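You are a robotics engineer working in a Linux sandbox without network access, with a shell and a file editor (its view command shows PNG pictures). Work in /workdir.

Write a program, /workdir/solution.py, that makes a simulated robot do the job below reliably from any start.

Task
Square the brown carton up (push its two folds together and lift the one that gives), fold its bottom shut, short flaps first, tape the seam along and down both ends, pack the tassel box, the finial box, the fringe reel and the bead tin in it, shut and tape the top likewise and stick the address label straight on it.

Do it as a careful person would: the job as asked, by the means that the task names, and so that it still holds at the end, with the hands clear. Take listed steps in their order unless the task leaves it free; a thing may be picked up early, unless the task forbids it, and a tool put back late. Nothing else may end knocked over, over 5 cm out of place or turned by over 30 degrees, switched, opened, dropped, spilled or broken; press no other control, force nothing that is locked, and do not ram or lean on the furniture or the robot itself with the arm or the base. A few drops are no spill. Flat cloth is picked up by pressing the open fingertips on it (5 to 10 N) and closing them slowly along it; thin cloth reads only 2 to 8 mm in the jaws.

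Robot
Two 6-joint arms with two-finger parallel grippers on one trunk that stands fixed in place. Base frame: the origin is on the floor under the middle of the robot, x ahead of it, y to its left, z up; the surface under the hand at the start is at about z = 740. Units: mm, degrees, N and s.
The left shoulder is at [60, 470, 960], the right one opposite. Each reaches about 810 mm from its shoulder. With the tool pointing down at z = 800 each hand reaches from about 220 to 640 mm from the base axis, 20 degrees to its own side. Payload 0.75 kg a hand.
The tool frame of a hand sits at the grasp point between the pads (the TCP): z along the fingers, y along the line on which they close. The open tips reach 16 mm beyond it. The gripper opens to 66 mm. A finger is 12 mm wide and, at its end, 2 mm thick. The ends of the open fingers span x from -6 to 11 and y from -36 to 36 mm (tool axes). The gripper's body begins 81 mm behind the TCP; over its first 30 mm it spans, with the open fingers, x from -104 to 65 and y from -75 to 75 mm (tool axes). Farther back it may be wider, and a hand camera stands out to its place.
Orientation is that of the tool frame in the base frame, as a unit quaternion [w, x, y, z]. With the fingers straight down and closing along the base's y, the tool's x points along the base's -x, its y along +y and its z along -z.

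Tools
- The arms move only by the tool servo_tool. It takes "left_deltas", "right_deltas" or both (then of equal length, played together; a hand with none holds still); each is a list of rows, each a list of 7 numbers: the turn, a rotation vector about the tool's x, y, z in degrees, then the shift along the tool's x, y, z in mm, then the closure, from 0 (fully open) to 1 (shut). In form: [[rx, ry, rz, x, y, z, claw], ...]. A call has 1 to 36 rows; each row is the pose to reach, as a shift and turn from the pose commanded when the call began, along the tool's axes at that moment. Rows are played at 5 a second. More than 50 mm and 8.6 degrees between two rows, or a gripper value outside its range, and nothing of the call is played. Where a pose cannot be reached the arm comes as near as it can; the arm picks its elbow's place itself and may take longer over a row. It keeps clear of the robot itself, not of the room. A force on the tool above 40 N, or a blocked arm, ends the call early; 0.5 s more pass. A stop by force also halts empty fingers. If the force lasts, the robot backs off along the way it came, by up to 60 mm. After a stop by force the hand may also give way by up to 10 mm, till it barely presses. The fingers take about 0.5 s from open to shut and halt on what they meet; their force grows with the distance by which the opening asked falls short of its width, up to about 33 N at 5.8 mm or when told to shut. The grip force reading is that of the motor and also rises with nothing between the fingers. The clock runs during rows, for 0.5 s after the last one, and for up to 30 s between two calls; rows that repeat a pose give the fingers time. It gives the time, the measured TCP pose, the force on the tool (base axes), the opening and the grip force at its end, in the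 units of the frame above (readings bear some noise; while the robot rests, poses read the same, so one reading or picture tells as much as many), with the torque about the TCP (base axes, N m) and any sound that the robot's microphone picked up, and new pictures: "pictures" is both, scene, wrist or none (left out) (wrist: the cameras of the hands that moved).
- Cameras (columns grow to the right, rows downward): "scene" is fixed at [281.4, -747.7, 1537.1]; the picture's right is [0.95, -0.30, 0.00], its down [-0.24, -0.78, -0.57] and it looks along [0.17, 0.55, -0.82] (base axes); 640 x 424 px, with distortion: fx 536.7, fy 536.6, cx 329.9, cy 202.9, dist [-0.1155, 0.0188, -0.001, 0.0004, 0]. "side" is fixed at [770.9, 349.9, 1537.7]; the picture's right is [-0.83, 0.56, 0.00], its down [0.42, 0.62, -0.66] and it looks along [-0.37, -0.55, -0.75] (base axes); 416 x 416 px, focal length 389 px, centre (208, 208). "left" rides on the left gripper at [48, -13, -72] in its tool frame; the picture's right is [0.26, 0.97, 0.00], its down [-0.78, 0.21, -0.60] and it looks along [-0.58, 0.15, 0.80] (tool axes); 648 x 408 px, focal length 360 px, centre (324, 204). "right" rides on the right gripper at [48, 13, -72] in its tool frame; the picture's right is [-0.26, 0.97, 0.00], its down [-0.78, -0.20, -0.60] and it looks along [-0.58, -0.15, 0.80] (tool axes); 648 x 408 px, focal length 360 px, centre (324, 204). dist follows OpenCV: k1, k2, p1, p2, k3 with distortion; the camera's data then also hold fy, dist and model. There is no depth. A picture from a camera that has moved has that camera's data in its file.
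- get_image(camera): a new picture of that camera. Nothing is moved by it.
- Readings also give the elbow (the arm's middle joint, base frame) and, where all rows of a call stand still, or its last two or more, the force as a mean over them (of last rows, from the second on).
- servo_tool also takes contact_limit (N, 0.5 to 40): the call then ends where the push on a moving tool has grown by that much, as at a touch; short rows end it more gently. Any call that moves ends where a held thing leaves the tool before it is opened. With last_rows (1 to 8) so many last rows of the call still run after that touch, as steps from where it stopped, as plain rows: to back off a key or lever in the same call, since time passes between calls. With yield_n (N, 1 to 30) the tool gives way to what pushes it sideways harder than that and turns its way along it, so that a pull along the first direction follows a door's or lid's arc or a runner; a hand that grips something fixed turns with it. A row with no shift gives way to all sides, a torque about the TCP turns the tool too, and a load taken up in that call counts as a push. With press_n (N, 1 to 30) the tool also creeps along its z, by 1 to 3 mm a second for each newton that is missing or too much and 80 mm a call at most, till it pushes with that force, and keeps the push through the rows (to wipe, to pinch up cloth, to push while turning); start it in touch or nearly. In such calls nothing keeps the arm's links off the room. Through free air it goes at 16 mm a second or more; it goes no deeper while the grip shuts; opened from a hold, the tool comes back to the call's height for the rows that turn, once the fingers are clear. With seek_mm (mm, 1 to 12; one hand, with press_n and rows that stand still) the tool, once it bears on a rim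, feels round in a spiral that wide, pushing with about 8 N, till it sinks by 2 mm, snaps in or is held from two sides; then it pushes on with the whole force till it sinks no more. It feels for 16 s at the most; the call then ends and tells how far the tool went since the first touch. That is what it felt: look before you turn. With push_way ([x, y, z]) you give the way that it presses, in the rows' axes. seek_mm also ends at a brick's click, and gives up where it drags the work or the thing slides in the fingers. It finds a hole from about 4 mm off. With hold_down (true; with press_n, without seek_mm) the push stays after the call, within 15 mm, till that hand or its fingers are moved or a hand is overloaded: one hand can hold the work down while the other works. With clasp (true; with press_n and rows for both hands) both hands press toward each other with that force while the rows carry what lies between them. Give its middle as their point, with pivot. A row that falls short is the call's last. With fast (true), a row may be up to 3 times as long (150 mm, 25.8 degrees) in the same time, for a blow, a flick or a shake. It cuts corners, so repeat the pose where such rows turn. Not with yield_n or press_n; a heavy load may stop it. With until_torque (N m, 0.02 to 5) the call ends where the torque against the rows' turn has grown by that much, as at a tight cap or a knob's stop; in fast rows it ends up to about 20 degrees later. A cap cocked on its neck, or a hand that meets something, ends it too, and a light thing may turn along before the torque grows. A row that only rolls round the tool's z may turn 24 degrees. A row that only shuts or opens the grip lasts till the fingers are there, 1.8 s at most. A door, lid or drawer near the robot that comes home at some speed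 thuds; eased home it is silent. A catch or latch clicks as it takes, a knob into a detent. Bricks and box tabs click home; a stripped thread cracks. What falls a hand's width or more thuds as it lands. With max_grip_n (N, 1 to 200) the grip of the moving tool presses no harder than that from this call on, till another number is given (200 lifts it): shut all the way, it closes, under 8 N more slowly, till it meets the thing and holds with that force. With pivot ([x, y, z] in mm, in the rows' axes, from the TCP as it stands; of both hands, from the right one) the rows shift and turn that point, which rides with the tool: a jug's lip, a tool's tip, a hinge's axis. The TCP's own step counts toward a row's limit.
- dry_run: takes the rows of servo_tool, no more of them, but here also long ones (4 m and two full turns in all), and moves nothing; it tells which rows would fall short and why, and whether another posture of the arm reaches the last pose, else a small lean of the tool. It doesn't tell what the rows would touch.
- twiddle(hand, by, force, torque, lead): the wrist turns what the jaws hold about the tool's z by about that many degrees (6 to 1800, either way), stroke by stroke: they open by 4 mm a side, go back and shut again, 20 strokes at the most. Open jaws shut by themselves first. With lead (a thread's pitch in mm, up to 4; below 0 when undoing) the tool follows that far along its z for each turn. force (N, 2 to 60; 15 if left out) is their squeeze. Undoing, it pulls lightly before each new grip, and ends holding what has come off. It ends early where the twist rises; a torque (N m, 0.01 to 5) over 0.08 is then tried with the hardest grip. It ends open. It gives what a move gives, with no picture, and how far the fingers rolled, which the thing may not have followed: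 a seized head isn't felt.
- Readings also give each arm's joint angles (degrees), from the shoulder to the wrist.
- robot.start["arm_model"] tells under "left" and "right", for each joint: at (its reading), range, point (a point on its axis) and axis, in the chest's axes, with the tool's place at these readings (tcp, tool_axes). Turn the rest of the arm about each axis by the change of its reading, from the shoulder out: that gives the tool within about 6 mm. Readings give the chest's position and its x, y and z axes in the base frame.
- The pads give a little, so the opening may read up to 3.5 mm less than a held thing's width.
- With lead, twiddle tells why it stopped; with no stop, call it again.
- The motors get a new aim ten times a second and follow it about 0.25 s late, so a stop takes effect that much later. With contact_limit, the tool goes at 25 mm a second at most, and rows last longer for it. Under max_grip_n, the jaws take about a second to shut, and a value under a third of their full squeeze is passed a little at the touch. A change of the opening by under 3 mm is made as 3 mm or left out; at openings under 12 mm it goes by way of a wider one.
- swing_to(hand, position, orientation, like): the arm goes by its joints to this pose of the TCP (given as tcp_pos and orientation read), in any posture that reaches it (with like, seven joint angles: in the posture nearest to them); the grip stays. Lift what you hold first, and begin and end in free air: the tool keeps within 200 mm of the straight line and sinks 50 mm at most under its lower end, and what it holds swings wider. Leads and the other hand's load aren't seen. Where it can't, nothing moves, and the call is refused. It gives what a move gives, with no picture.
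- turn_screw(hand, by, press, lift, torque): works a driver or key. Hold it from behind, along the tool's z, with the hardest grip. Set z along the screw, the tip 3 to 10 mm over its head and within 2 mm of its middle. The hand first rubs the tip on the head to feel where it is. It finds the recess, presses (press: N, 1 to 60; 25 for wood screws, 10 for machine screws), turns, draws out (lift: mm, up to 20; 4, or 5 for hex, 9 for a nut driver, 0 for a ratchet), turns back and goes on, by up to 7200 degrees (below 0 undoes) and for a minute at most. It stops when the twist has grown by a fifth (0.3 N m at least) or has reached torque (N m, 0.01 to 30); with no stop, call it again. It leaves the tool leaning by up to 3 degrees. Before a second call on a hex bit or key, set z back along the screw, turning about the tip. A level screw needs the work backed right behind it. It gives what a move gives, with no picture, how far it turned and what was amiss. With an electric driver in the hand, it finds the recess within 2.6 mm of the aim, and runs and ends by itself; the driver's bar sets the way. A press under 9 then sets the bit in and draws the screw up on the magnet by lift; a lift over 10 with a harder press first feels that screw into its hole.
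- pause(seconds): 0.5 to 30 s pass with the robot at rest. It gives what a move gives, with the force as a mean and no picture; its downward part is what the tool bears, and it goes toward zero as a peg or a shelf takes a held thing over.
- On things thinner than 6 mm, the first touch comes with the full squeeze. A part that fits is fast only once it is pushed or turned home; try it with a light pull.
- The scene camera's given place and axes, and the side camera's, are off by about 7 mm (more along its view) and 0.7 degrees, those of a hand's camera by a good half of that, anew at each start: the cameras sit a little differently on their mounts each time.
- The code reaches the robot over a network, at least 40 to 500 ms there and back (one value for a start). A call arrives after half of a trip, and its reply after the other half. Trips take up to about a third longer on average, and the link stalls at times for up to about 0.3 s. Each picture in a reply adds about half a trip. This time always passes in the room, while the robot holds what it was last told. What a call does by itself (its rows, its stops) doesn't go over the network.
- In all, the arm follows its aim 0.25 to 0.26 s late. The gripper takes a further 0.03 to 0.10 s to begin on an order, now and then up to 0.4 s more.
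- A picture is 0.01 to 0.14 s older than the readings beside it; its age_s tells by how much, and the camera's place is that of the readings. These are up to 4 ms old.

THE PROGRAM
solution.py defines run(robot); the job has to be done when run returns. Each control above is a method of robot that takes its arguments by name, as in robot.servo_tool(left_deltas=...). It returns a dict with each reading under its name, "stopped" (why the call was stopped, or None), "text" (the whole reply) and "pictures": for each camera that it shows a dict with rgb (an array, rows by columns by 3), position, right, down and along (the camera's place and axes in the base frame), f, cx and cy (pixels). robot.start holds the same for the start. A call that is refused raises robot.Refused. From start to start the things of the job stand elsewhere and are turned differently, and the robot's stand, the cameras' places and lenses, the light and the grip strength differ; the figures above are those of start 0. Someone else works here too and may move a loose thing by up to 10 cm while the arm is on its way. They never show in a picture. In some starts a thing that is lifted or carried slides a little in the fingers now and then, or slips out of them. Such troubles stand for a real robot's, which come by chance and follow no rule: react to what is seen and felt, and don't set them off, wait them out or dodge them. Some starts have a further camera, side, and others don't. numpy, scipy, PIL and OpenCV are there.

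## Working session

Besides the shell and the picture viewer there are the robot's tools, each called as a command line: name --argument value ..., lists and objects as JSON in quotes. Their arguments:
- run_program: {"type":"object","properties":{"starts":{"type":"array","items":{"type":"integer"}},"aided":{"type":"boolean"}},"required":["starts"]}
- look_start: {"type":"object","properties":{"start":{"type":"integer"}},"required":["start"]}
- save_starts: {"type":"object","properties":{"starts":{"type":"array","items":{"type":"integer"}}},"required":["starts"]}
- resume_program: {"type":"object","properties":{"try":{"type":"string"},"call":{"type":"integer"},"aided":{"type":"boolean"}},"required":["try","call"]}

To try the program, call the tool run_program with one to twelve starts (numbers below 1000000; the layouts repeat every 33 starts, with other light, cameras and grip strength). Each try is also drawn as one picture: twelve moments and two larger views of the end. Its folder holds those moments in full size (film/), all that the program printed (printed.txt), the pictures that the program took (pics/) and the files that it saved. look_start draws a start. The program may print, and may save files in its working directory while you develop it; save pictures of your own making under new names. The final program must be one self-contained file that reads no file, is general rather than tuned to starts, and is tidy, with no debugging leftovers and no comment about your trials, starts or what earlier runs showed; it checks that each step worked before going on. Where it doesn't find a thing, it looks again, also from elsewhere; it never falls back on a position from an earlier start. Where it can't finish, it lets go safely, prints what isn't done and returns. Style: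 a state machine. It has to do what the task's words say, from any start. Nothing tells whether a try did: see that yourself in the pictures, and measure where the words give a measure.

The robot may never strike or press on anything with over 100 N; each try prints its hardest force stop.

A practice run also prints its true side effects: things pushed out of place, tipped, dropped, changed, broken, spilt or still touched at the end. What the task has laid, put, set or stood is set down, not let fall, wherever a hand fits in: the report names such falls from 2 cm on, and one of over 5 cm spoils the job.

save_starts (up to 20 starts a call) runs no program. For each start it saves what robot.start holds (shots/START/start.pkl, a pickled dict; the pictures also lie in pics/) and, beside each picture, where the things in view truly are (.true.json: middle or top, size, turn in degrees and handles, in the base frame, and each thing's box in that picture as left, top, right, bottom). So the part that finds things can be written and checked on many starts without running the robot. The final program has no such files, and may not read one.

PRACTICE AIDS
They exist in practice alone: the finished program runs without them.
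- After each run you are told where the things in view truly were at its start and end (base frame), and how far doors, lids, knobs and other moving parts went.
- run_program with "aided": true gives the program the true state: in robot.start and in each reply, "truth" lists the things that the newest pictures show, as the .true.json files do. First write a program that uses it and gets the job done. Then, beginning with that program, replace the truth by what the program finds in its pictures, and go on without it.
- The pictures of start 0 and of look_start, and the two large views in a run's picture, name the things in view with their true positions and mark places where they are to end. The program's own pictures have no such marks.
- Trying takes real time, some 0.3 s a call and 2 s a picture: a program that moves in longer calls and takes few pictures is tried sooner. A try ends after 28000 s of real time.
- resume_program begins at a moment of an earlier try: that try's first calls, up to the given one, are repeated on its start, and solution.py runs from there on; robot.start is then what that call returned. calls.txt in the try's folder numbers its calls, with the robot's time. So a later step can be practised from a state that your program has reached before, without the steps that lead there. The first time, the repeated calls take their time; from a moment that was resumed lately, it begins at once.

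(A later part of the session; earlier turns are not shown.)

```bash
cd /workdir && ls && wc -l src/*.py && cat dev/dev.py
```

```text
__pycache__
dev
dry.py
dryall.sh
lg.sh
lib
mk.sh
mont.py
mv.py
pics
runs
sh.sh
shots
solution.py
src
start0
truth.py
v
zoom.py
   145 src/10_geometry.py
   384 src/20_arms.py
   292 src/30_seeing.py
    82 src/35_things.py
    79 src/38_survey.py
    63 src/39_scene.py
   237 src/40_carton.py
   123 src/50_tape.py
   111 src/60_goods.py
    66 src/70_label.py
   117 src/80_places.py
   378 src/85_job.py
  2077 total
# ---------------------------------------------------------------- dev wrapper (not part of the final program)
import pickle, glob, sys, traceback, builtins, time as _time
np.set_printoptions(precision=1,suppress=True,linewidth=200)
LOG=open('log.txt','a',buffering=1); REC=open('moves.pkl','ab',buffering=0)
def print(*a): builtins.print(f'[{SPY.n}]',*a,file=LOG)
TN={'label':'address label','carton':'brown carton','tape gun':'red tape gun',**{g:g for g in GOODS}}
STACK=[]; CFG=dict(fallback=False,stop=None,peek=True,calls=480,real=3600); T0=_time.time()
class Spy:
    def __init__(s,r): s.r=r; s.start=r.start; s.Refused=r.Refused; s.n=s.moved=0; s.t=0; s.truth={}; s.when={}; s.see(r.start)
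    def see(s,r):
        s.t=r.get('time',s.t)
        if r.get('pictures'):
            T={t['name']:t for t in r.get('truth',[])}; I=T.get('brown carton inside')
            if I and 'brown carton' not in T:
                x,y,z=I['top']; h=heading(I['yaw']+90)
                for z0,k,zf,tilt in ((828.5,45,742,0),(748,86.75,792,90),(921,-86.75,876,90)):
                    if abs(z-z0)<2.6: T['brown carton']=dict(centre=[x+k*h[0],y+k*h[1],zf],yaw=I['yaw'],tilt=tilt)
            for n,t in T.items(): s.truth[n]=t; s.when[n]=s.n
    def __getattr__(s,k):
        def f(**kw):
            s.n+=1
            if s.n>CFG['calls'] or _time.time()-T0>CFG['real']: print('LIMIT'); raise Stop
            try: r=getattr(s.r,k)(**kw)
            except s.Refused as e: print('   REFUSED',k,str(e)[:200]); raise
            s.see(r); s.last=r
            if k!='get_image': s.moved=s.n
            ex=[l for l in r['text'].split('\n') if not l.startswith(('time','left_','right_','chest','right joints','left joints','stops so far','taken'))]
            if ex: print('   !',STACK[-1:],[e[:150] for e in ex])
            return r
        return f
    def fresh(s): return {n:t for n,t in s.truth.items() if s.when.get(n,1e9)>=s.moved}
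def keyed(fn):
    f=globals()[fn]
    def g(*a):
        l=f(*a); l.key=(fn,*a); return l
    globals()[fn]=g
keyed('lying_look'); keyed('sheet_look'); keyed('standing_look')
for _n,_l in LOOKS.items(): _l.key=('LOOKS',_n)
def look_of(k): return LOOKS[k[1]] if k[0]=='LOOKS' else globals()[k[0]](*k[1:])
class Pk(pickle.Pickler):
    def persistent_id(s,o):
        if isinstance(o,Look): return ('look',o.key)
        if isinstance(o,Spy): return ('spy',)
        if isinstance(o,Shot): return ('none',)
        if isinstance(o,type) and globals().get(o.__name__) is o and o.__module__==Pose.__module__: return ('cls',o.__name__)
class Unpk(pickle.Unpickler):
    def persistent_load(s,k): return look_of(k[1]) if k[0]=='look' else SPY if k[0]=='spy' else None if k[0]=='none' else globals()[k[1]]
def true_carton(T):
    "(kind, x, y, yaw, wall, upper flaps by name)"
    F=T.get('brown carton')
    if not F: return None
    now={''.join(w[0] for w in n[13:].replace(' flap','').split()):t['now'] for n,t in T.items() if 'now' in t and n.startswith('brown')}
    wall=now.get('lw',now.get('rw',90)); yaw=wrap(F['yaw']+180-90)+90
    if F['tilt']<20: return 'lying',*F['centre'][:2],yaw,wall,now
    if abs(F['tilt']-90)>15: return 'tilted',*F['centre'][:2],yaw,wall,now
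    end='bottom' if F['centre'][2]>835 else 'top'; c,s=cos_sin(wall)
    p=on_table(*F['centre'][:2],yaw)((-c*85,(s*85+1.75)*(1 if end=='top' else -1),0))
    return end,*p[:2].round(1).tolist(),yaw,wall,now
def say_carton(T):
    c=true_carton(T)
    return '? '+str(T.get('brown carton left wall',{}).get('now')) if not c else f'{c[0]} {c[1]:.0f} {c[2]:.0f} {c[3]:.0f} z{T["brown carton"]["centre"][2]:.0f} t{T["brown carton"]["tilt"]} '+' '.join(f'{k}={v:.0f}' for k,v in sorted(c[5].items()) if k not in('bw','rw'))
def true_thing(name,T):
    if name=='carton':
        c=true_carton(T)
        if not c or c[0]=='tilted': return None
        if c[0]=='lying': t=Thing(lying_look(c[4],1),*c[1:4]); return t
        e=c[0][0]; f=[c[5].get(k+e,45) for k in 'flbr']; t=Thing(standing_look(c[0],(f[1]+f[3])/2,f[0],f[2]),*c[1:4]); return t
    u=T.get(TN[name])
    return u and Thing(LOOKS[name],*u['centre'][:2],wrap(u['yaw']+90*(name=='label')) if len(LOOKS[name].yaws)>1 else 0)
def off_truth(name,thing,T):
    u=true_thing(name,T)
    if not u or not thing: return u,None
    d=thing.values[:3]-u.values[:3]-(T.get('gauge') or {}).get('d',0); d[2]=wrap(d[2],180 if 'box' in name else 360)
    return u,d
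_snap=snap
def snap(robot,arm):
    shot=_snap(robot,arm); shot.n=SPY.n; o=robot.other(arm); p=dict(SPY.last['pictures'][arm.name]); p.pop('rgb')
    pickle.dump(('shot',SPY.n,arm.name,arm.read,arm.errors.copy(),p,o.balls(o.read),SPY.fresh()),REC); return shot
_see=Scene.see
def see(s,name,shots,looks=None):
    exp=s[name].values.copy() if name in s.things else None; t0=_time.process_time()
    pickle.dump(('see',SPY.n,name,[h.n for h in shots],[l.key for l in looks or [LOOKS[name]]],exp,{n:(t.look.key,t.values.copy()) for n,t in s.things.items() if n!=name}),REC)
    ok=_see(s,name,shots,looks); T=SPY.fresh(); u,d=off_truth(name,s[name] if ok else None,T)
    print(f'   see {name}',s[name].values if ok else 'NOT FOUND','off',d,f'cpu{_time.process_time()-t0:.1f}',say_carton(T) if name=='carton' else '')
    if u and (d is None or np.abs(d).max()>9 or len(u.values)!=len(s[name].values)):
        print('   VISION FAIL',name,u.values)
        if CFG['fallback']: s.note(name,u); return True
    return ok
Scene.see=see
_calibrate=calibrate
def calibrate(shots,arms):
    t0=_time.process_time(); seen=_calibrate(shots,arms)
    print(f'   calibrated cpu{_time.process_time()-t0:.0f}',{n:off_truth(n,t,SPY.truth)[1] for n,t in seen.items()}); pickle.dump({**{TN[n]:dict(centre=list(t.values[:2]),yaw=t.values[2]-{'carton':180,'label':90}.get(n,0)) for n,t in seen.items()},**SPY.truth},open('truth0.pkl','wb'))
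    if 'brown carton' in SPY.truth: SPY.truth['gauge']=dict(d=off_truth('carton',seen['carton'],SPY.truth)[1])
    return seen
_move=Robot.move
def move(s,*legs,**kw):
    n0=SPY.n
    try: return _move(s,*legs,**kw)
    finally: pickle.dump(('move',SPY.n,tuple(STACK),sys._getframe(1).f_lineno,{h:dict(tip=a.pose((0,0,TIP)),goal=a.goal,lag=a.pose(a.point)-a.aimed(a.point),turn=rotvec_of(a.pose.R@a.aimed.R.T),F=a.force,push=a.push,gap=a.gap,q=a.read) for h,a in s.arms.items()}),REC)
Robot.move=move
def peek(tag):
    if CFG['peek']:
        for c in ('scene','side'):
            if c in SPY.start.get('pictures',{}) or CFG.get('side'): SPY.get_image(camera=c)
        print(f'   after {tag}:',say_carton(SPY.fresh()))
def traced(owner,fn,look=False):
    f=getattr(owner,fn) if owner else globals()[fn]
    def g(*a,**k):
        STACK.append(fn)
        try: return f(*a,**k)
        finally:
            STACK.pop()
            if look: peek(fn)
    setattr(owner,fn,g) if owner else globals().__setitem__(fn,g)
for _f in 'drag_carton start_folds square_carton turn_carton slide_carton fold_short_flaps fold_long_flaps tape_seam stow take_label stick_label'.split(): traced(None,_f,True)
def with_shot(fn,opening):
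    f=globals()[fn]
    def g(robot,*a):
        r=f(robot,*a)
        if CFG['peek']:
            if opening: robot.set_gap(robot.left,OPENING)
            snap(robot,robot.right); snap(robot,robot.left); print('   extra shot after',fn)
        return r
    globals()[fn]=g
with_shot('take_label',0)
for _f in 'take_gun return_gun hover_over_gun look_from hold_down'.split(): traced(None,_f)
for _f in 'hover pick put'.split(): traced(Hold,_f)
class Stop(Exception): pass
def told(fn):
    f=globals()[fn]
    def g(*a):
        r=f(*a); print('   ',fn,r); return r
    globals()[fn]=g
told('is_shut'); told('tape_share'); told('fold_short_flaps')
def stated(name):
    f=getattr(Job,name)
    def g(s):
        print(f'== {name} {s.end} t={SPY.t:.0f}')
        if CFG['stop']==(name,s.end): raise Stop
        Pk(open(f'ck{SPY.n}.pkl','wb')).dump((s,name,SPY.n,SPY.truth,SPY.when)); builtins.print(SPY.n,SPY.t,name,file=open('ck.txt','a'))
        return f(s)
    g.__name__=name; setattr(Job,name,g)
_names=[n for n in Job.__dict__]
for _n in _names[_names.index('survey'):]:
    if callable(getattr(Job,_n)) and not _n.startswith('_'): stated(_n)
def run(robot):
    global SPY
    SPY=Spy(robot)
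    try:
        if robot.start.get('time',1)>0.5:
            C=[]
            for l in open('/workdir/dev/resume.txt'):
                r,n=l.split(); C+=[(abs(float(x.split()[1])-SPY.t),r,n) for x in open(f'/workdir/runs/{r}/ck.txt') if x.split()[0]==n]
            _,r,n=min(C); CFG['side']=bool(glob.glob(f'/workdir/runs/{r}/pics/*side.png'))
            job,name,SPY.n,SPY.truth,SPY.when=Unpk(open(f'/workdir/runs/{r}/ck{n}.pkl','rb')).load(); print('resumed',r,n)
            for k,v in Job(type('L',(),{'start':pickle.load(open('/workdir/shots/0/start.pkl','rb'))})).__dict__.items(): job.__dict__.setdefault(k,v)
            if 'experiment' in globals(): return experiment(job)
            if CFG.get('relook'): job.doubts=job.doubts or [job.scene['carton'].look]
            job.survey=getattr(job,CFG.get('state',name))
        else: job=Job(SPY)
        job.run()
        print(f'END t={SPY.t:.0f}',say_carton(SPY.truth))
    except Stop: print('STOPPED')
    except Exception: print('CRASH',traceback.format_exc()[-900:])
```

```bash
cd /workdir && cat dryall.sh mk.sh lg.sh && sed -i 's/calls=480,real=3600/calls=580,real=6000/' dev/dev.py && ./dryall.sh 2>&1 | tail -40
```

```text
#!/bin/bash
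cd /workdir; (python3 dry.py 0 1 2 3 4 5 6 7 8 9 10 11 > /tmp/d1.txt 2>&1 &  python3 dry.py 12 13 14 15 16 17 18 19 20 21 22 > /tmp/d2.txt 2>&1; wait); cat /tmp/d1.txt /tmp/d2.txt | sed "s/[(),']//g; s/ l 15//g; s/  */ /g" | cut -c1-200
#!/bin/bash
# mk.sh ['python line' | file].. : solution.py = sources + dev wrapper + extras
cd /workdir; (for f in src/[1-8]*.py dev/dev.py; do cat $f; echo; echo; done; for x in "$@"; do if [ -f "$x" ]; then cat "$x"; else echo "$x"; fi; done) > solution.py; python3 -m py_compile solution.py
#!/bin/bash
# lg.sh RUNDIR [grep -E pattern] [from call] [to call]: compact log
for d in /workdir/runs/$1; do echo "--- $(basename $d)"; awk -F'[][]' -v a=${3:-0} -v b=${4:-9999} '!/^\[/ || ($2>=a && $2<=b)' $d/log.txt | grep -E "${2:-.}" | sed -E "s/ [bflr][bt]=-?[012]( |$)/\1/g; s/ [bflr][bt]=-?[012]( |$)/\1/g; s/ z742 t0//; s/ z(876|792) t90//; s/ cpu[0-9.]+//; s/[]['(){},]//g; s/ \(the readings.*//; s/the commanded pose.*//; s/  */ /g; s/(off [-0-9. ]+) (lying|bottom|top) .*/\1/" | uniq | cut -c1-${W:-150}; done
 hover frin@123-124 l.cam/carton:5 l.rail/carton:7
 pick frin@124-127 l.cam/carton:5 l.rail/carton:6
 take_gun @166-169 r.d405/table:5
 return_gun @184-189 r.d405/table:5
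#18 661s 224c cpu20 open [ 380. -150. 90.] E [ 392. -160.] turn [ 388. -150.] [tass 410 318 frin 530 270 drag 380 -150 90]
 turn_carton @49-53 l.cam/label:6
 take_gun @79-82 r.d405/table:5
 return_gun @97-102 r.d405/table:5
 turn_carton @110-112 r.d405/tape gun:8
 slide_carton @113-115 l.cam/label:3
 take_gun @179-182 r.d405/table:5
 return_gun @197-202 r.d405/table:5
#19 641s 223c cpu19 open [ 414. -144. 110.] E [ 392. -155.] turn [ 388. -150.] [tass 395 285 frin 365 195]
 take_gun @74-77 r.d405/table:5
 return_gun @92-97 r.d405/table:5
 turn_carton @105-107 r.d405/tape gun:0
 take_gun @174-177 r.d405/table:5
 return_gun @192-197 r.d405/table:5
#20 677s 234c cpu21 open [ 370. -110. 86.] E [ 380. -135.] turn [ 368. -100.] [tass 465 295 frin 572 320 drag 370 -110 86]
 start_folds @34-40 l.d405/label:2
 square_carton @41-48 l.d405/label:2
 take_gun @79-82 r.d405/table:5
 tape_seam @82-96 roomr:0
 return_gun @97-102 r.d405/table:5
 turn_carton @110-112 r.d405/tape gun:-1
 slide_carton @113-117 l.cam/label:3
 take_gun @187-190 r.d405/table:5
 tape_seam @190-204 roomr:1
 return_gun @205-210 r.d405/table:5
#21 653s 220c cpu20 open [420. -80. 95.] E [ 392. -160.] turn [ 388. -130.] [tass 478 310 frin 580 358 drag 420 -80 95]
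 take_gun @75-78 r.d405/table:5
 return_gun @93-98 r.gun/leaflet:-35 r.d405/table:5
 take_gun @175-178 r.gun/leaflet:-35 r.d405/table:5
 return_gun @193-198 r.gun/leaflet:-35 r.d405/table:5
#22 694s 238c cpu22 open [ 370. -180. 96.] E [ 392. -160.] turn [ 388. -150.] [tass 338 202 bead 508 200 fini 422 242 drag 370 -180 96]
 take_gun @84-87 r.d405/table:5
 return_gun @102-107 r.d405/table:5
 slide_carton @118-120 l.cam/label:2
 take_gun @184-187 r.d405/table:5
 return_gun @202-207 r.d405/table:5
```

```bash
cd /workdir && cat src/85_job.py src/70_label.py
```

```text
# ---------------------------------------------------------------- the job

FOLD_PUSH = 17.0  # N at the first try
STARTED = 10.0  # degrees between the walls, from which a light push opens them further
SQUARED = 60.0  # degrees between the walls, from which the clasp does the rest
TRIES = 4  # at a step
MOST_TROUBLES = 12


class Job:
    """A state machine. A state acts, checks and names the next state; after a trouble it comes again."""

    def __init__(self, link):
        self.robot = Robot(link)
        self.scene = Scene(self.robot)
        self.table = self.plan = self.gun_home = self.hold = self.picked_at = None
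        self.doubts = []  # the looks that the carton may have since it was handled
        self.shots = []  # the last pictures of it
        self.packed, self.gun_out = [], False
        self.tries = Counter()
        self.begin("bottom")

    def begin(self, end):
        self.end = end  # of the carton, which is to be closed next
        self.short, self.rests = 0, dict.fromkeys(HANDS, 0)  # the angles of its short flaps and of each hand's long one
        self.level = False  # the short flaps are taken to lie low enough for the long ones

    def run(self):
        state, troubles = self.survey, 0
        try:
            while state:
                try:
                    state = state()
                except Trouble as why:
                    print(f"{state.__name__}: {why}")
                    troubles += 1
                    if troubles > MOST_TROUBLES:
                        raise GiveUp("too much has gone wrong")
                    self.recover()
        except GiveUp as why:
            print(f"Not done: the job from the step '{state.__name__}' at the carton's {self.end} on ({why}).")
            self.withdraw()

    def attempt(self, step, most=TRIES):
        self.tries[step, self.end] += 1
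        if self.tries[step, self.end] > most:
            raise GiveUp(f"cannot {step}")
        return self.tries[step, self.end]

    def recover(self):
        """Backs both hands out of whatever they were doing."""
        robot = self.robot
        with suppress(Trouble):
            robot.move({name: Way(arm.pose @ Pose((0, 0, -20))) for name, arm in robot.arms.items()}, speed=60)
        for arm in robot.arms.values():
            with suppress(Trouble):
                robot.go(arm, *(arm.hover(arm.goal, share * min(1000 - arm.pose.p[2], 200)) for share in (0.3, 0.6, 1)), speed=100)
                robot.swing(arm, arm.read)

    def withdraw(self):
        """Puts down what is held and takes the hands away."""
        self.recover()
        with suppress(Trouble):
            if self.holding():
                self.set_aside()
            if self.holding_gun():
                self.lay_gun_down()
        for arm in self.robot.arms.values():
            with suppress(Trouble):
                if not arm.held:
                    stand_by(self.robot, arm)

    # The carton

    def carton(self):
        """The carton; the free hands look at it anew if it has been handled."""
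        if self.doubts:
            robot, middle = self.robot, np.vstack(self.scene["carton"].parts()).mean(0)
            self.shots = look_from(robot, **{name: carton_view(robot, arm, middle) for name, arm in robot.arms.items() if not arm.busy})
            if not self.scene.see("carton", self.shots, self.doubts):
                self.shots = self.scene.search("carton", self.doubts)
            self.doubts = []
        return self.scene["carton"]

    def expect(self, place, *looks):
        self.scene.note("carton", Thing(looks[0], *place[:3]))
        self.doubts = list(looks)

    def standing(self, shut=False):
        """The standing carton's look, with the long flaps shut or at rest."""
        return standing_look(self.end, self.short, *((90, 90) if shut else self.rests.values()))

    def stance(self):
        carton = self.carton()
        return stance_of(carton.look.up, *carton.values[:4])

    def is_at(self, place, within):
        return (np.abs(self.carton().values[:3] - place) <= within).all()

    def is_shut(self):
        seam = seam_of(self.stance())
        shut = is_shut(self.shots[-1], seam)
        self.scene.see("carton", self.shots, [self.standing(shut)])
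        return shut

    def bring_to(self, place, within=(14, 14, 6)):
        """Slides the standing carton to a place."""
        while not self.is_at(place, within):
            self.attempt("slide the carton", 10)
            look, start = self.carton().look, self.stance()
            self.doubts = [look]
            slide_carton(self.robot, start, stance_of(self.end, *place))
            self.expect(place, look)

    # The goods

    def holding(self):
        return self.hold is not None and self.hold.arm.held > 0 and not self.holding_gun()

    def fetch(self, name):
        def hover(place):
            self.hold = hold_for(self.robot, name, place)
            stand_by(self.robot, self.robot.other(self.hold.arm))
            self.hold.hover(place)
            return self.hold.arm

        if not self.holding():
            self.picked_at = self.scene.approach(name, hover)
            self.hold.pick(self.picked_at)

    @contextmanager
    def carrying(self):
        """The good that is held is no thing on the table, unless it slips: then it is taken to lie under the hand."""
        name, look = self.hold.name, LOOKS[self.hold.name]
        self.scene.forget(name)
        try:
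            yield
        except Slip:
            self.scene.note(name, Thing(look, *self.hold.arm.pose.p[:2], self.picked_at.yaw))
            raise

    def set_aside(self):
        """Puts the good that is held where the work leaves it alone, or back if that place is taken.

        The right hand only hands it on.
        """
        hold = self.hold
        place = on_table(*self.plan.parking(hold.name, self.picked_at.p, self.table, hold.arm))
        with self.carrying():
            if not hold.put(place):
                place = self.picked_at
                if not hold.put(place):
                    raise Trouble(f"no place for the {hold.name}")
        self.scene.note(hold.name, Thing(LOOKS[hold.name], *place.p[:2], place.yaw))
        if place is self.picked_at:
            self.scene.confirm([name for name in GOODS if name not in self.packed])

    # The tape gun

    def holding_gun(self):
        return self.robot.right.held == HANDLE_WIDTH

    def fetch_gun(self):
        robot, scene = self.robot, self.scene
        gun = scene.approach("tape gun", lambda place: hover_over_gun(robot, place))
        self.gun_home, self.gun_out = self.gun_home or scene["tape gun"], True
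        grip = take_gun(robot, gun)
        scene.forget("tape gun")
        return grip

    def lay_gun_down(self):
        self.scene.forget("tape gun")
        return_gun(self.robot, self.gun_home.place)
        self.scene.note("tape gun", self.gun_home)
        self.gun_out = False

    # The states

    def survey(self):
        self.attempt("make out the things on the table", 2)
        robot, scene = self.robot, self.scene
        for arm in robot.arms.values():
            robot.swing(arm, arm.read)
        shots = look_round(robot)
        for name, thing in calibrate(shots, list(robot.arms.values())).items():
            scene.note(name, thing)
        for name in LOOKS:
            if name not in scene.things:
                scene.search(name)
        self.table = table_in(shots, scene.things.values())
        return self.make_room

    def make_room(self):
        """Sets aside the goods that are in the way."""
        self.carton()
        self.plan = plan = Plan(self.scene)
        plan.choose_opening()
        if not self.holding() and not plan.in_the_way():
            self.scene.confirm(GOODS)
        names = [name for name in plan.in_the_way() if self.tries[f"set the {name} aside", self.end] < TRIES]
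        if not self.holding() and not names:
            return self.draw_near
        name = self.hold.name if self.holding() else names[0]
        self.attempt(f"set the {name} aside", 2 * TRIES)
        self.fetch(name)
        self.set_aside()
        return self.make_room

    def draw_near(self):
        """Draws the flat carton to where both hands can open it."""
        if self.doubts:
            return self.make_room
        carton, plan = self.carton(), self.plan
        if not plan.drag or self.tries["drag the carton", self.end] == TRIES:
            return self.square_up
        self.attempt("drag the carton")
        self.doubts = [carton.look]
        drag_carton(self.robot, carton.values[:3], plan.drag)
        self.expect(plan.opening, lying_look(FLAT, 1))
        return self.draw_near

    def square_up(self):
        carton = self.carton()
        wall = carton.values[3]
        if wall > SQUARED:
            return self.stand_up
        if wall < STARTED:
            tries = self.attempt("make the folds give", 6)
            self.doubts = looks = [lying_look(angle, 8) for angle in (20, 4)]
            start_folds(self.robot, carton.place, max(wall, FLAT), min(FOLD_PUSH + 4 * (tries - 1), 32))
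        else:
            self.attempt("square the carton up")
            self.doubts = looks = [lying_look(angle, 10) for angle in (74, 45, 20)]
            square_carton(self.robot, carton.place, wall)
        self.expect(carton.values, *looks)
        return self.square_up

    def stand_up(self):
        """The clasp also makes the carton truly square."""
        carton = self.carton()
        slant = abs(carton.values[3] - 90)
        if carton.look.up == "bottom" and slant < 10 and self.is_at(STANDING_PLACE, (25, 25, 12)):
            return self.fold_short
        if carton.look.up == "side" and carton.values[3] < SQUARED:
            return self.square_up
        self.attempt("stand the carton on its top", 6)
        start = self.stance()
        self.doubts = looks = [self.standing(), lying_look(74, 10)]
        turn_carton(self.robot, start, stance_of("bottom", *STANDING_PLACE), (0, 180), (20, -15), 25 + 55 * np.tan(np.radians(slant)))
        self.expect(STANDING_PLACE, *looks)
        return self.stand_up

    def fold_short(self):
        tries = self.attempt("fold the short flaps", 5)
        limp = self.end == "bottom" and not self.short
        if not limp:
            self.bring_to(STANDING_PLACE if self.end == "bottom" else PACKING_PLACE, (25, 25, 12))
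        elif abs(self.carton().values[3] - 90) > 10 or not self.is_at(STANDING_PLACE, (25, 25, 12)):
            return self.stand_up
        place, seam = self.carton().values[:3], seam_of(self.stance())
        self.doubts = [self.standing(), *[standing_look("bottom", 0, 0, 0, 115)] * limp]
        if fold_short_flaps(self.robot, seam, limp, (0, -5, 5)[(tries - 1) % 3]):
            self.doubts[0] = standing_look(self.end, 90, 0, 0)
            if self.is_at(place, (25, 25, 12)):
                self.short, self.level = 90, True
                return self.fold_long
        return self.fold_short

    def fold_long(self):
        if not self.level and not any(self.rests.values()):
            return self.fold_short
        self.attempt("fold the long flaps", 6)
        if self.doubts:
            self.doubts = [self.standing()]
        self.bring_to(self.plan.closing)
        place, seam = self.carton().values, seam_of(self.stance())
        self.doubts, self.level = [self.standing()], False
        fold_long_flaps(self.robot, seam, self.rests)
        self.expect(place, self.standing(shut=True), self.standing())
        return self.tape

    def tape(self):
        """The left hand holds the long flaps down till the tape does."""
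        if not self.robot.left.busy:
            return self.put_gun_back
        self.attempt("tape the seam", 5)
        if not self.is_shut():
            raise Trouble("the long flaps are not shut")
        seam = seam_of(self.stance())
        self.doubts = [self.standing(shut=True), self.standing()]
        tape_seam(self.robot, seam, self.fetch_gun())
        return self.put_gun_back

    def put_gun_back(self):
        if self.gun_out:
            self.attempt("put the tape gun back", 6)
            stand_by(self.robot, self.robot.left)
            if not self.holding_gun():
                self.fetch_gun()
            self.lay_gun_down()
        self.doubts = [self.standing(shut=True), self.standing()]
        return self.check_tape

    def check_tape(self):
        if not self.is_shut():
            return self.fold_long
        if tape_share(self.shots, seam_of(self.stance())) == 1 or self.tries["tape the seam", self.end] > 2:
            return self.turn_over if self.end == "bottom" else self.label
        self.bring_to(self.plan.closing)
        hold_down(self.robot, seam_of(self.stance()))
        self.doubts = [self.standing(shut=True)]
        return self.tape

    def turn_over(self):
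        """The carton's outline is much the same whichever side is up, so the tape has to tell."""
        def tape_seen(look):
            return self.scene.see("carton", self.shots, [look]) and tape_share(self.shots, pose_of(self.stance()) @ BOTTOM_SEAM)

        place, looks = self.plan.turning, [standing_look("top", 0, 0, 0), lying_look(90, 2, 90), self.standing(shut=True)]
        if self.doubts:
            self.carton()
            self.scene.see("carton", self.shots, [max(looks, key=lambda look: min(tape_seen(look), 0.5))])
        if self.carton().look.up == "top":
            self.begin("top")
            return self.pack
        self.attempt("turn the carton over")
        if self.carton().look.up == "bottom":
            self.bring_to(place, (20, 20, 6))
        start, self.doubts = self.stance(), looks
        turn_carton(self.robot, start, stance_of("top", *place), range(-30, 31, 10), (0, 25))
        self.expect(place, *looks)
        return self.turn_over

    def pack(self):
        for name in GOODS:
            if name not in self.packed:
                self.attempt(f"pack the {name}", 5)
                if self.holding() and not self.is_at(PACKING_PLACE, (15, 15, 8)):
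                    self.set_aside()
                self.bring_to(PACKING_PLACE, (15, 15, 8))
                stance = self.stance()
                self.fetch(name)
                if not self.hold.fit_to_stow:
                    self.set_aside()
                    return self.pack
                self.doubts = [self.standing()]
                with self.carrying():
                    stow(self.robot, name, stance)
                self.packed.append(name)
                return self.pack
        return self.fold_short

    def label(self):
        robot, scene = self.robot, self.scene
        spot = seam_of(self.stance()) @ LABEL_SPOT
        label = scene.approach("label", lambda place: hover_over_label(robot, place)).shifted(LABEL[2] * UP)
        grip, ease = label_grip(robot, label, spot)
        aside = self.plan.closing - (0, 50, 0)
        if ease < 9 and self.carton().values[1] > aside[1] + 20 and self.plan.clearance(zones_at(aside, *CLOSING_ZONES)) > 5:
            self.bring_to(aside)
            return self.label
        self.attempt("stick the label on", 3)
        self.doubts = [self.standing(shut=True)]
        take_label(robot, label, grip, spot)
        stick_label(robot, spot, grip)
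        return self.check_label

    def check_label(self):
        spot = seam_of(self.stance()) @ LABEL_SPOT
        label = locate(self.shots, [sheet_look(spot.p[2])], (), (*spot.p[:2], spot.yaw))
        if label is None:
            return self.label
        print(f"The label is on, {abs(wrap(label.values[2] - spot.yaw, 90)):.0f} degrees askew.")
        return None


def run(robot):
    Job(robot).run()
# ---------------------------------------------------------------- the label
# The label's frame: origin amid it, x along it from the end that stands out over the feeder, z up.

LABEL_HOLD = 14.0  # how far the fingertips reach onto the free end
LABEL_PITCH = 12.0
LABEL_SPOT = Pose((8, -41, CARD / 2), rot_z(180))  # in the seam's frame: on the far long flap, along the seam
PEELING = ((35, 0), (0, 0), (55, 8), (75, 35), (80, 110))  # back and up from the label's place
LAYING = ((0, 90), (0, 22), (60, 45), (110, 110))


def label_way(label, grip, back, up, gap=None):
    return Way(label @ Pose((-back, 0, up)) @ grip, gap)


def label_grip(robot, label, spot):
    """The left hand's pose in the label's frame, with one finger over its free end and one under it; and the room it has."""
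    def ease(grip):
        peeling, laying = (max(arm.postures(finely([label_way(place, grip, *step).pose for step in steps])), key=arm.track_room)
                           for place, steps in ((label, PEELING), (spot, LAYING)))
        free = min(robot.clearance(arm, q, leave_out=("table", "label")) for q in peeling)
        room = min(min(arm.track_room(track) + 5, np.abs(track[:, 4]).min() - 5) for track in (peeling, laying))
        return min(room, free, 15) - abs(azimuth(grip.R[:, 2])) / 20 - 3 * (peeling[0, 4] * laying[0, 4] < 0)

    arm = robot.left
    grip = max((tip_at((LABEL_HOLD - LABEL[0] / 2, 0, 0), rot_y(LABEL_PITCH) @ aim(skew, 90, roll))
                for skew, roll in product(range(-50, 31, 10), (90, -90))), key=ease)
    return grip, ease(grip)


def hover_over_label(robot, place):
    robot.travel(left=[Way(overview(robot, robot.left, place.p, 300), OPENING)])
    return robot.left


def take_label(robot, label, grip, spot):
    """Peels the label off its feeder and brings it over the spot."""
    arm = robot.left
    before, at, *away = path = [label_way(label, grip, *step) for step in PEELING]
    before.gap = 26
    robot.travel(left=path)
    robot.go(arm, at, speed=40)
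    robot.set_gap(arm, 0, rows=4)
    robot.go(arm, *away[:-1], speed=40)
    robot.go(arm, away[-1], speed=95)
    arm.carried = np.array([(*grip.inverse()((along, 0, 0)), 45) for along in (-10, 25)])
    robot.travel(left=[label_way(spot, grip, *step) for step in LAYING])
    arm.empty()


def stick_label(robot, spot, grip):
    """Lays the label down; the right hand pins its far end while the left one slips out, then dabs it on."""
    def dab(along, height, push=0.0):
        return Way(spot @ tip_at((along, 0, height + 3), aim(180, 30)), gap=40, push=-push * UP)

    left, right = robot.left, robot.right
    robot.travel(right=[dab(90, 90), dab(-45, 0)])
    robot.go(left, label_way(spot, grip, -2, 50), label_way(spot, grip, 0, 22), speed=40)
    robot.go(right, dab(44, 25), speed=100)
    robot.move({"right": dab(44, 0)}, {"right": dab(44, 0, 7), "rows": 3},
               {"left": label_way(spot, grip, 0, 28, 14), "rows": 3},
               {"left": label_way(spot, grip, 30, 28)}, {"left": label_way(spot, grip, 60, 45)}, speed=30)
    robot.go(left, label_way(spot, grip, 110, 110), speed=100)
    legs = []
    for here, there in ((44, 22), (22, 0), (0, -22), (-22, -44)):
        legs += [{"right": dab(here, 10), "rows": 2}, {"right": dab(there, 10)}, {"right": dab(there, 0, 7), "rows": 3}, {"rows": 1}]
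    robot.move(*legs, {"right": dab(-44, 10), "rows": 2}, {"right": dab(-30, 70)}, speed=70)
```

```bash
cd /workdir && grep -n "calls=" dev/dev.py && ls runs | tail -5 && cat /tmp/d1.txt /tmp/d2.txt | grep -E "^#|Not done|Error|Traceback" | sed "s/[(),']//g; s/  */ /g" | cut -c1-110
```

```text
7:STACK=[]; CFG=dict(fallback=False,stop=None,peek=True,calls=580,real=6000); T0=_time.time()
063_start9
064_start18
065_start19
066_start18
067_start19
#0 674s 233c cpu20 open [ 370. -210. 104.] E [ 392. -160.] turn [ 378. -170.] [fini l 15 510 165 tass l 15 340
#1 687s 233c cpu20 open [ 410. -120. 88.] E [ 392. -160.] turn [ 388. -150.] [fini l 15 452 315 tass l 15 568 
#2 666s 230c cpu21 open [ 380. -180. 104.] E [ 392. -160.] turn [ 388. -150.] [bead l 15 338 190 fini l 15 438
#3 671s 237c cpu21 open [ 386. -198. 106.] E [ 392. -160.] turn [ 388. -150.] [tass l 15 395 198 frin l 15 300
#4 690s 244c cpu23 open [ 370. -230. 101.] E [ 392. -160.] turn [ 368. -210.] [fini l 15 300 155 bead l 15 425
#5 672s 233c cpu22 open [ 400. -150. 90.] E [ 392. -160.] turn [ 388. -150.] [fini l 15 395 198 frin l 15 470 
#6 657s 229c cpu20 open [ 409. -126. 107.] E [ 392. -160.] turn [ 388. -150.] [fini l 15 370 202 tass l 15 460
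#7 683s 230c cpu21 open [ 380. -150. 82.] E [ 392. -160.] turn [ 388. -150.] [frin l 15 522 275 tass l 15 588 
#8 668s 233c cpu21 open [ 400. -150. 90.] E [ 392. -160.] turn [ 388. -150.] [fini l 15 350 200 tass l 15 558 
#9 712s 251c cpu22 open [ 420. -150. 104.] E [ 392. -160.] turn [ 388. -150.] [fini l 15 435 168 frin l 15 338
#10 674s 233c cpu21 open [ 400. -150. 90.] E [ 392. -160.] turn [ 388. -150.] [fini l 15 502 195 tass l 15 542
#11 707s 240c cpu22 open [ 370. -180. 96.] E [ 392. -160.] turn [ 388. -150.] [bead l 15 462 130 tass l 15 465
#12 658s 224c cpu20 open [ 370. -210. 104.] E [ 392. -160.] turn [ 378. -170.] [fini l 15 342 242 tass l 15 50
#13 696s 242c cpu21 open [ 370. -170. 91.] E [ 392. -160.] turn [ 388. -150.] [bead l 15 465 128 fini l 15 498
#14 679s 242c cpu22 open [ 370. -200. 99.] E [ 392. -160.] turn [ 378. -160.] [bead l 15 450 150 fini l 15 312
#15 674s 233c cpu21 open [ 370. -180. 96.] E [ 392. -160.] turn [ 388. -150.] [fini l 15 342 198 tass l 15 545
#16 672s 233c cpu22 open [ 380. -170. 104.] E [ 392. -160.] turn [ 388. -150.] [fini l 15 330 198 frin l 15 50
#17 639s 212c cpu20 open [ 400. -120. 92.] E [ 392. -160.] turn [ 388. -130.] [tass l 15 412 282 drag 400 -120
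#18 661s 224c cpu20 open [ 380. -150. 90.] E [ 392. -160.] turn [ 388. -150.] [tass l 15 410 318 frin l 15 530
#19 641s 223c cpu19 open [ 414. -144. 110.] E [ 392. -155.] turn [ 388. -150.] [tass l 15 395 285 frin l 15 36
#20 677s 234c cpu21 open [ 370. -110. 86.] E [ 380. -135.] turn [ 368. -100.] [tass l 15 465 295 frin l 15 572
#21 653s 220c cpu20 open [420. -80. 95.] E [ 392. -160.] turn [ 388. -130.] [tass l 15 478 310 frin l 15 580 3
#22 694s 238c cpu22 open [ 370. -180. 96.] E [ 392. -160.] turn [ 388. -150.] [tass l 15 338 202 bead l 15 508
```

```bash
cd /workdir && ./mk.sh && wc -l solution.py
```

```text
2268 solution.py
```

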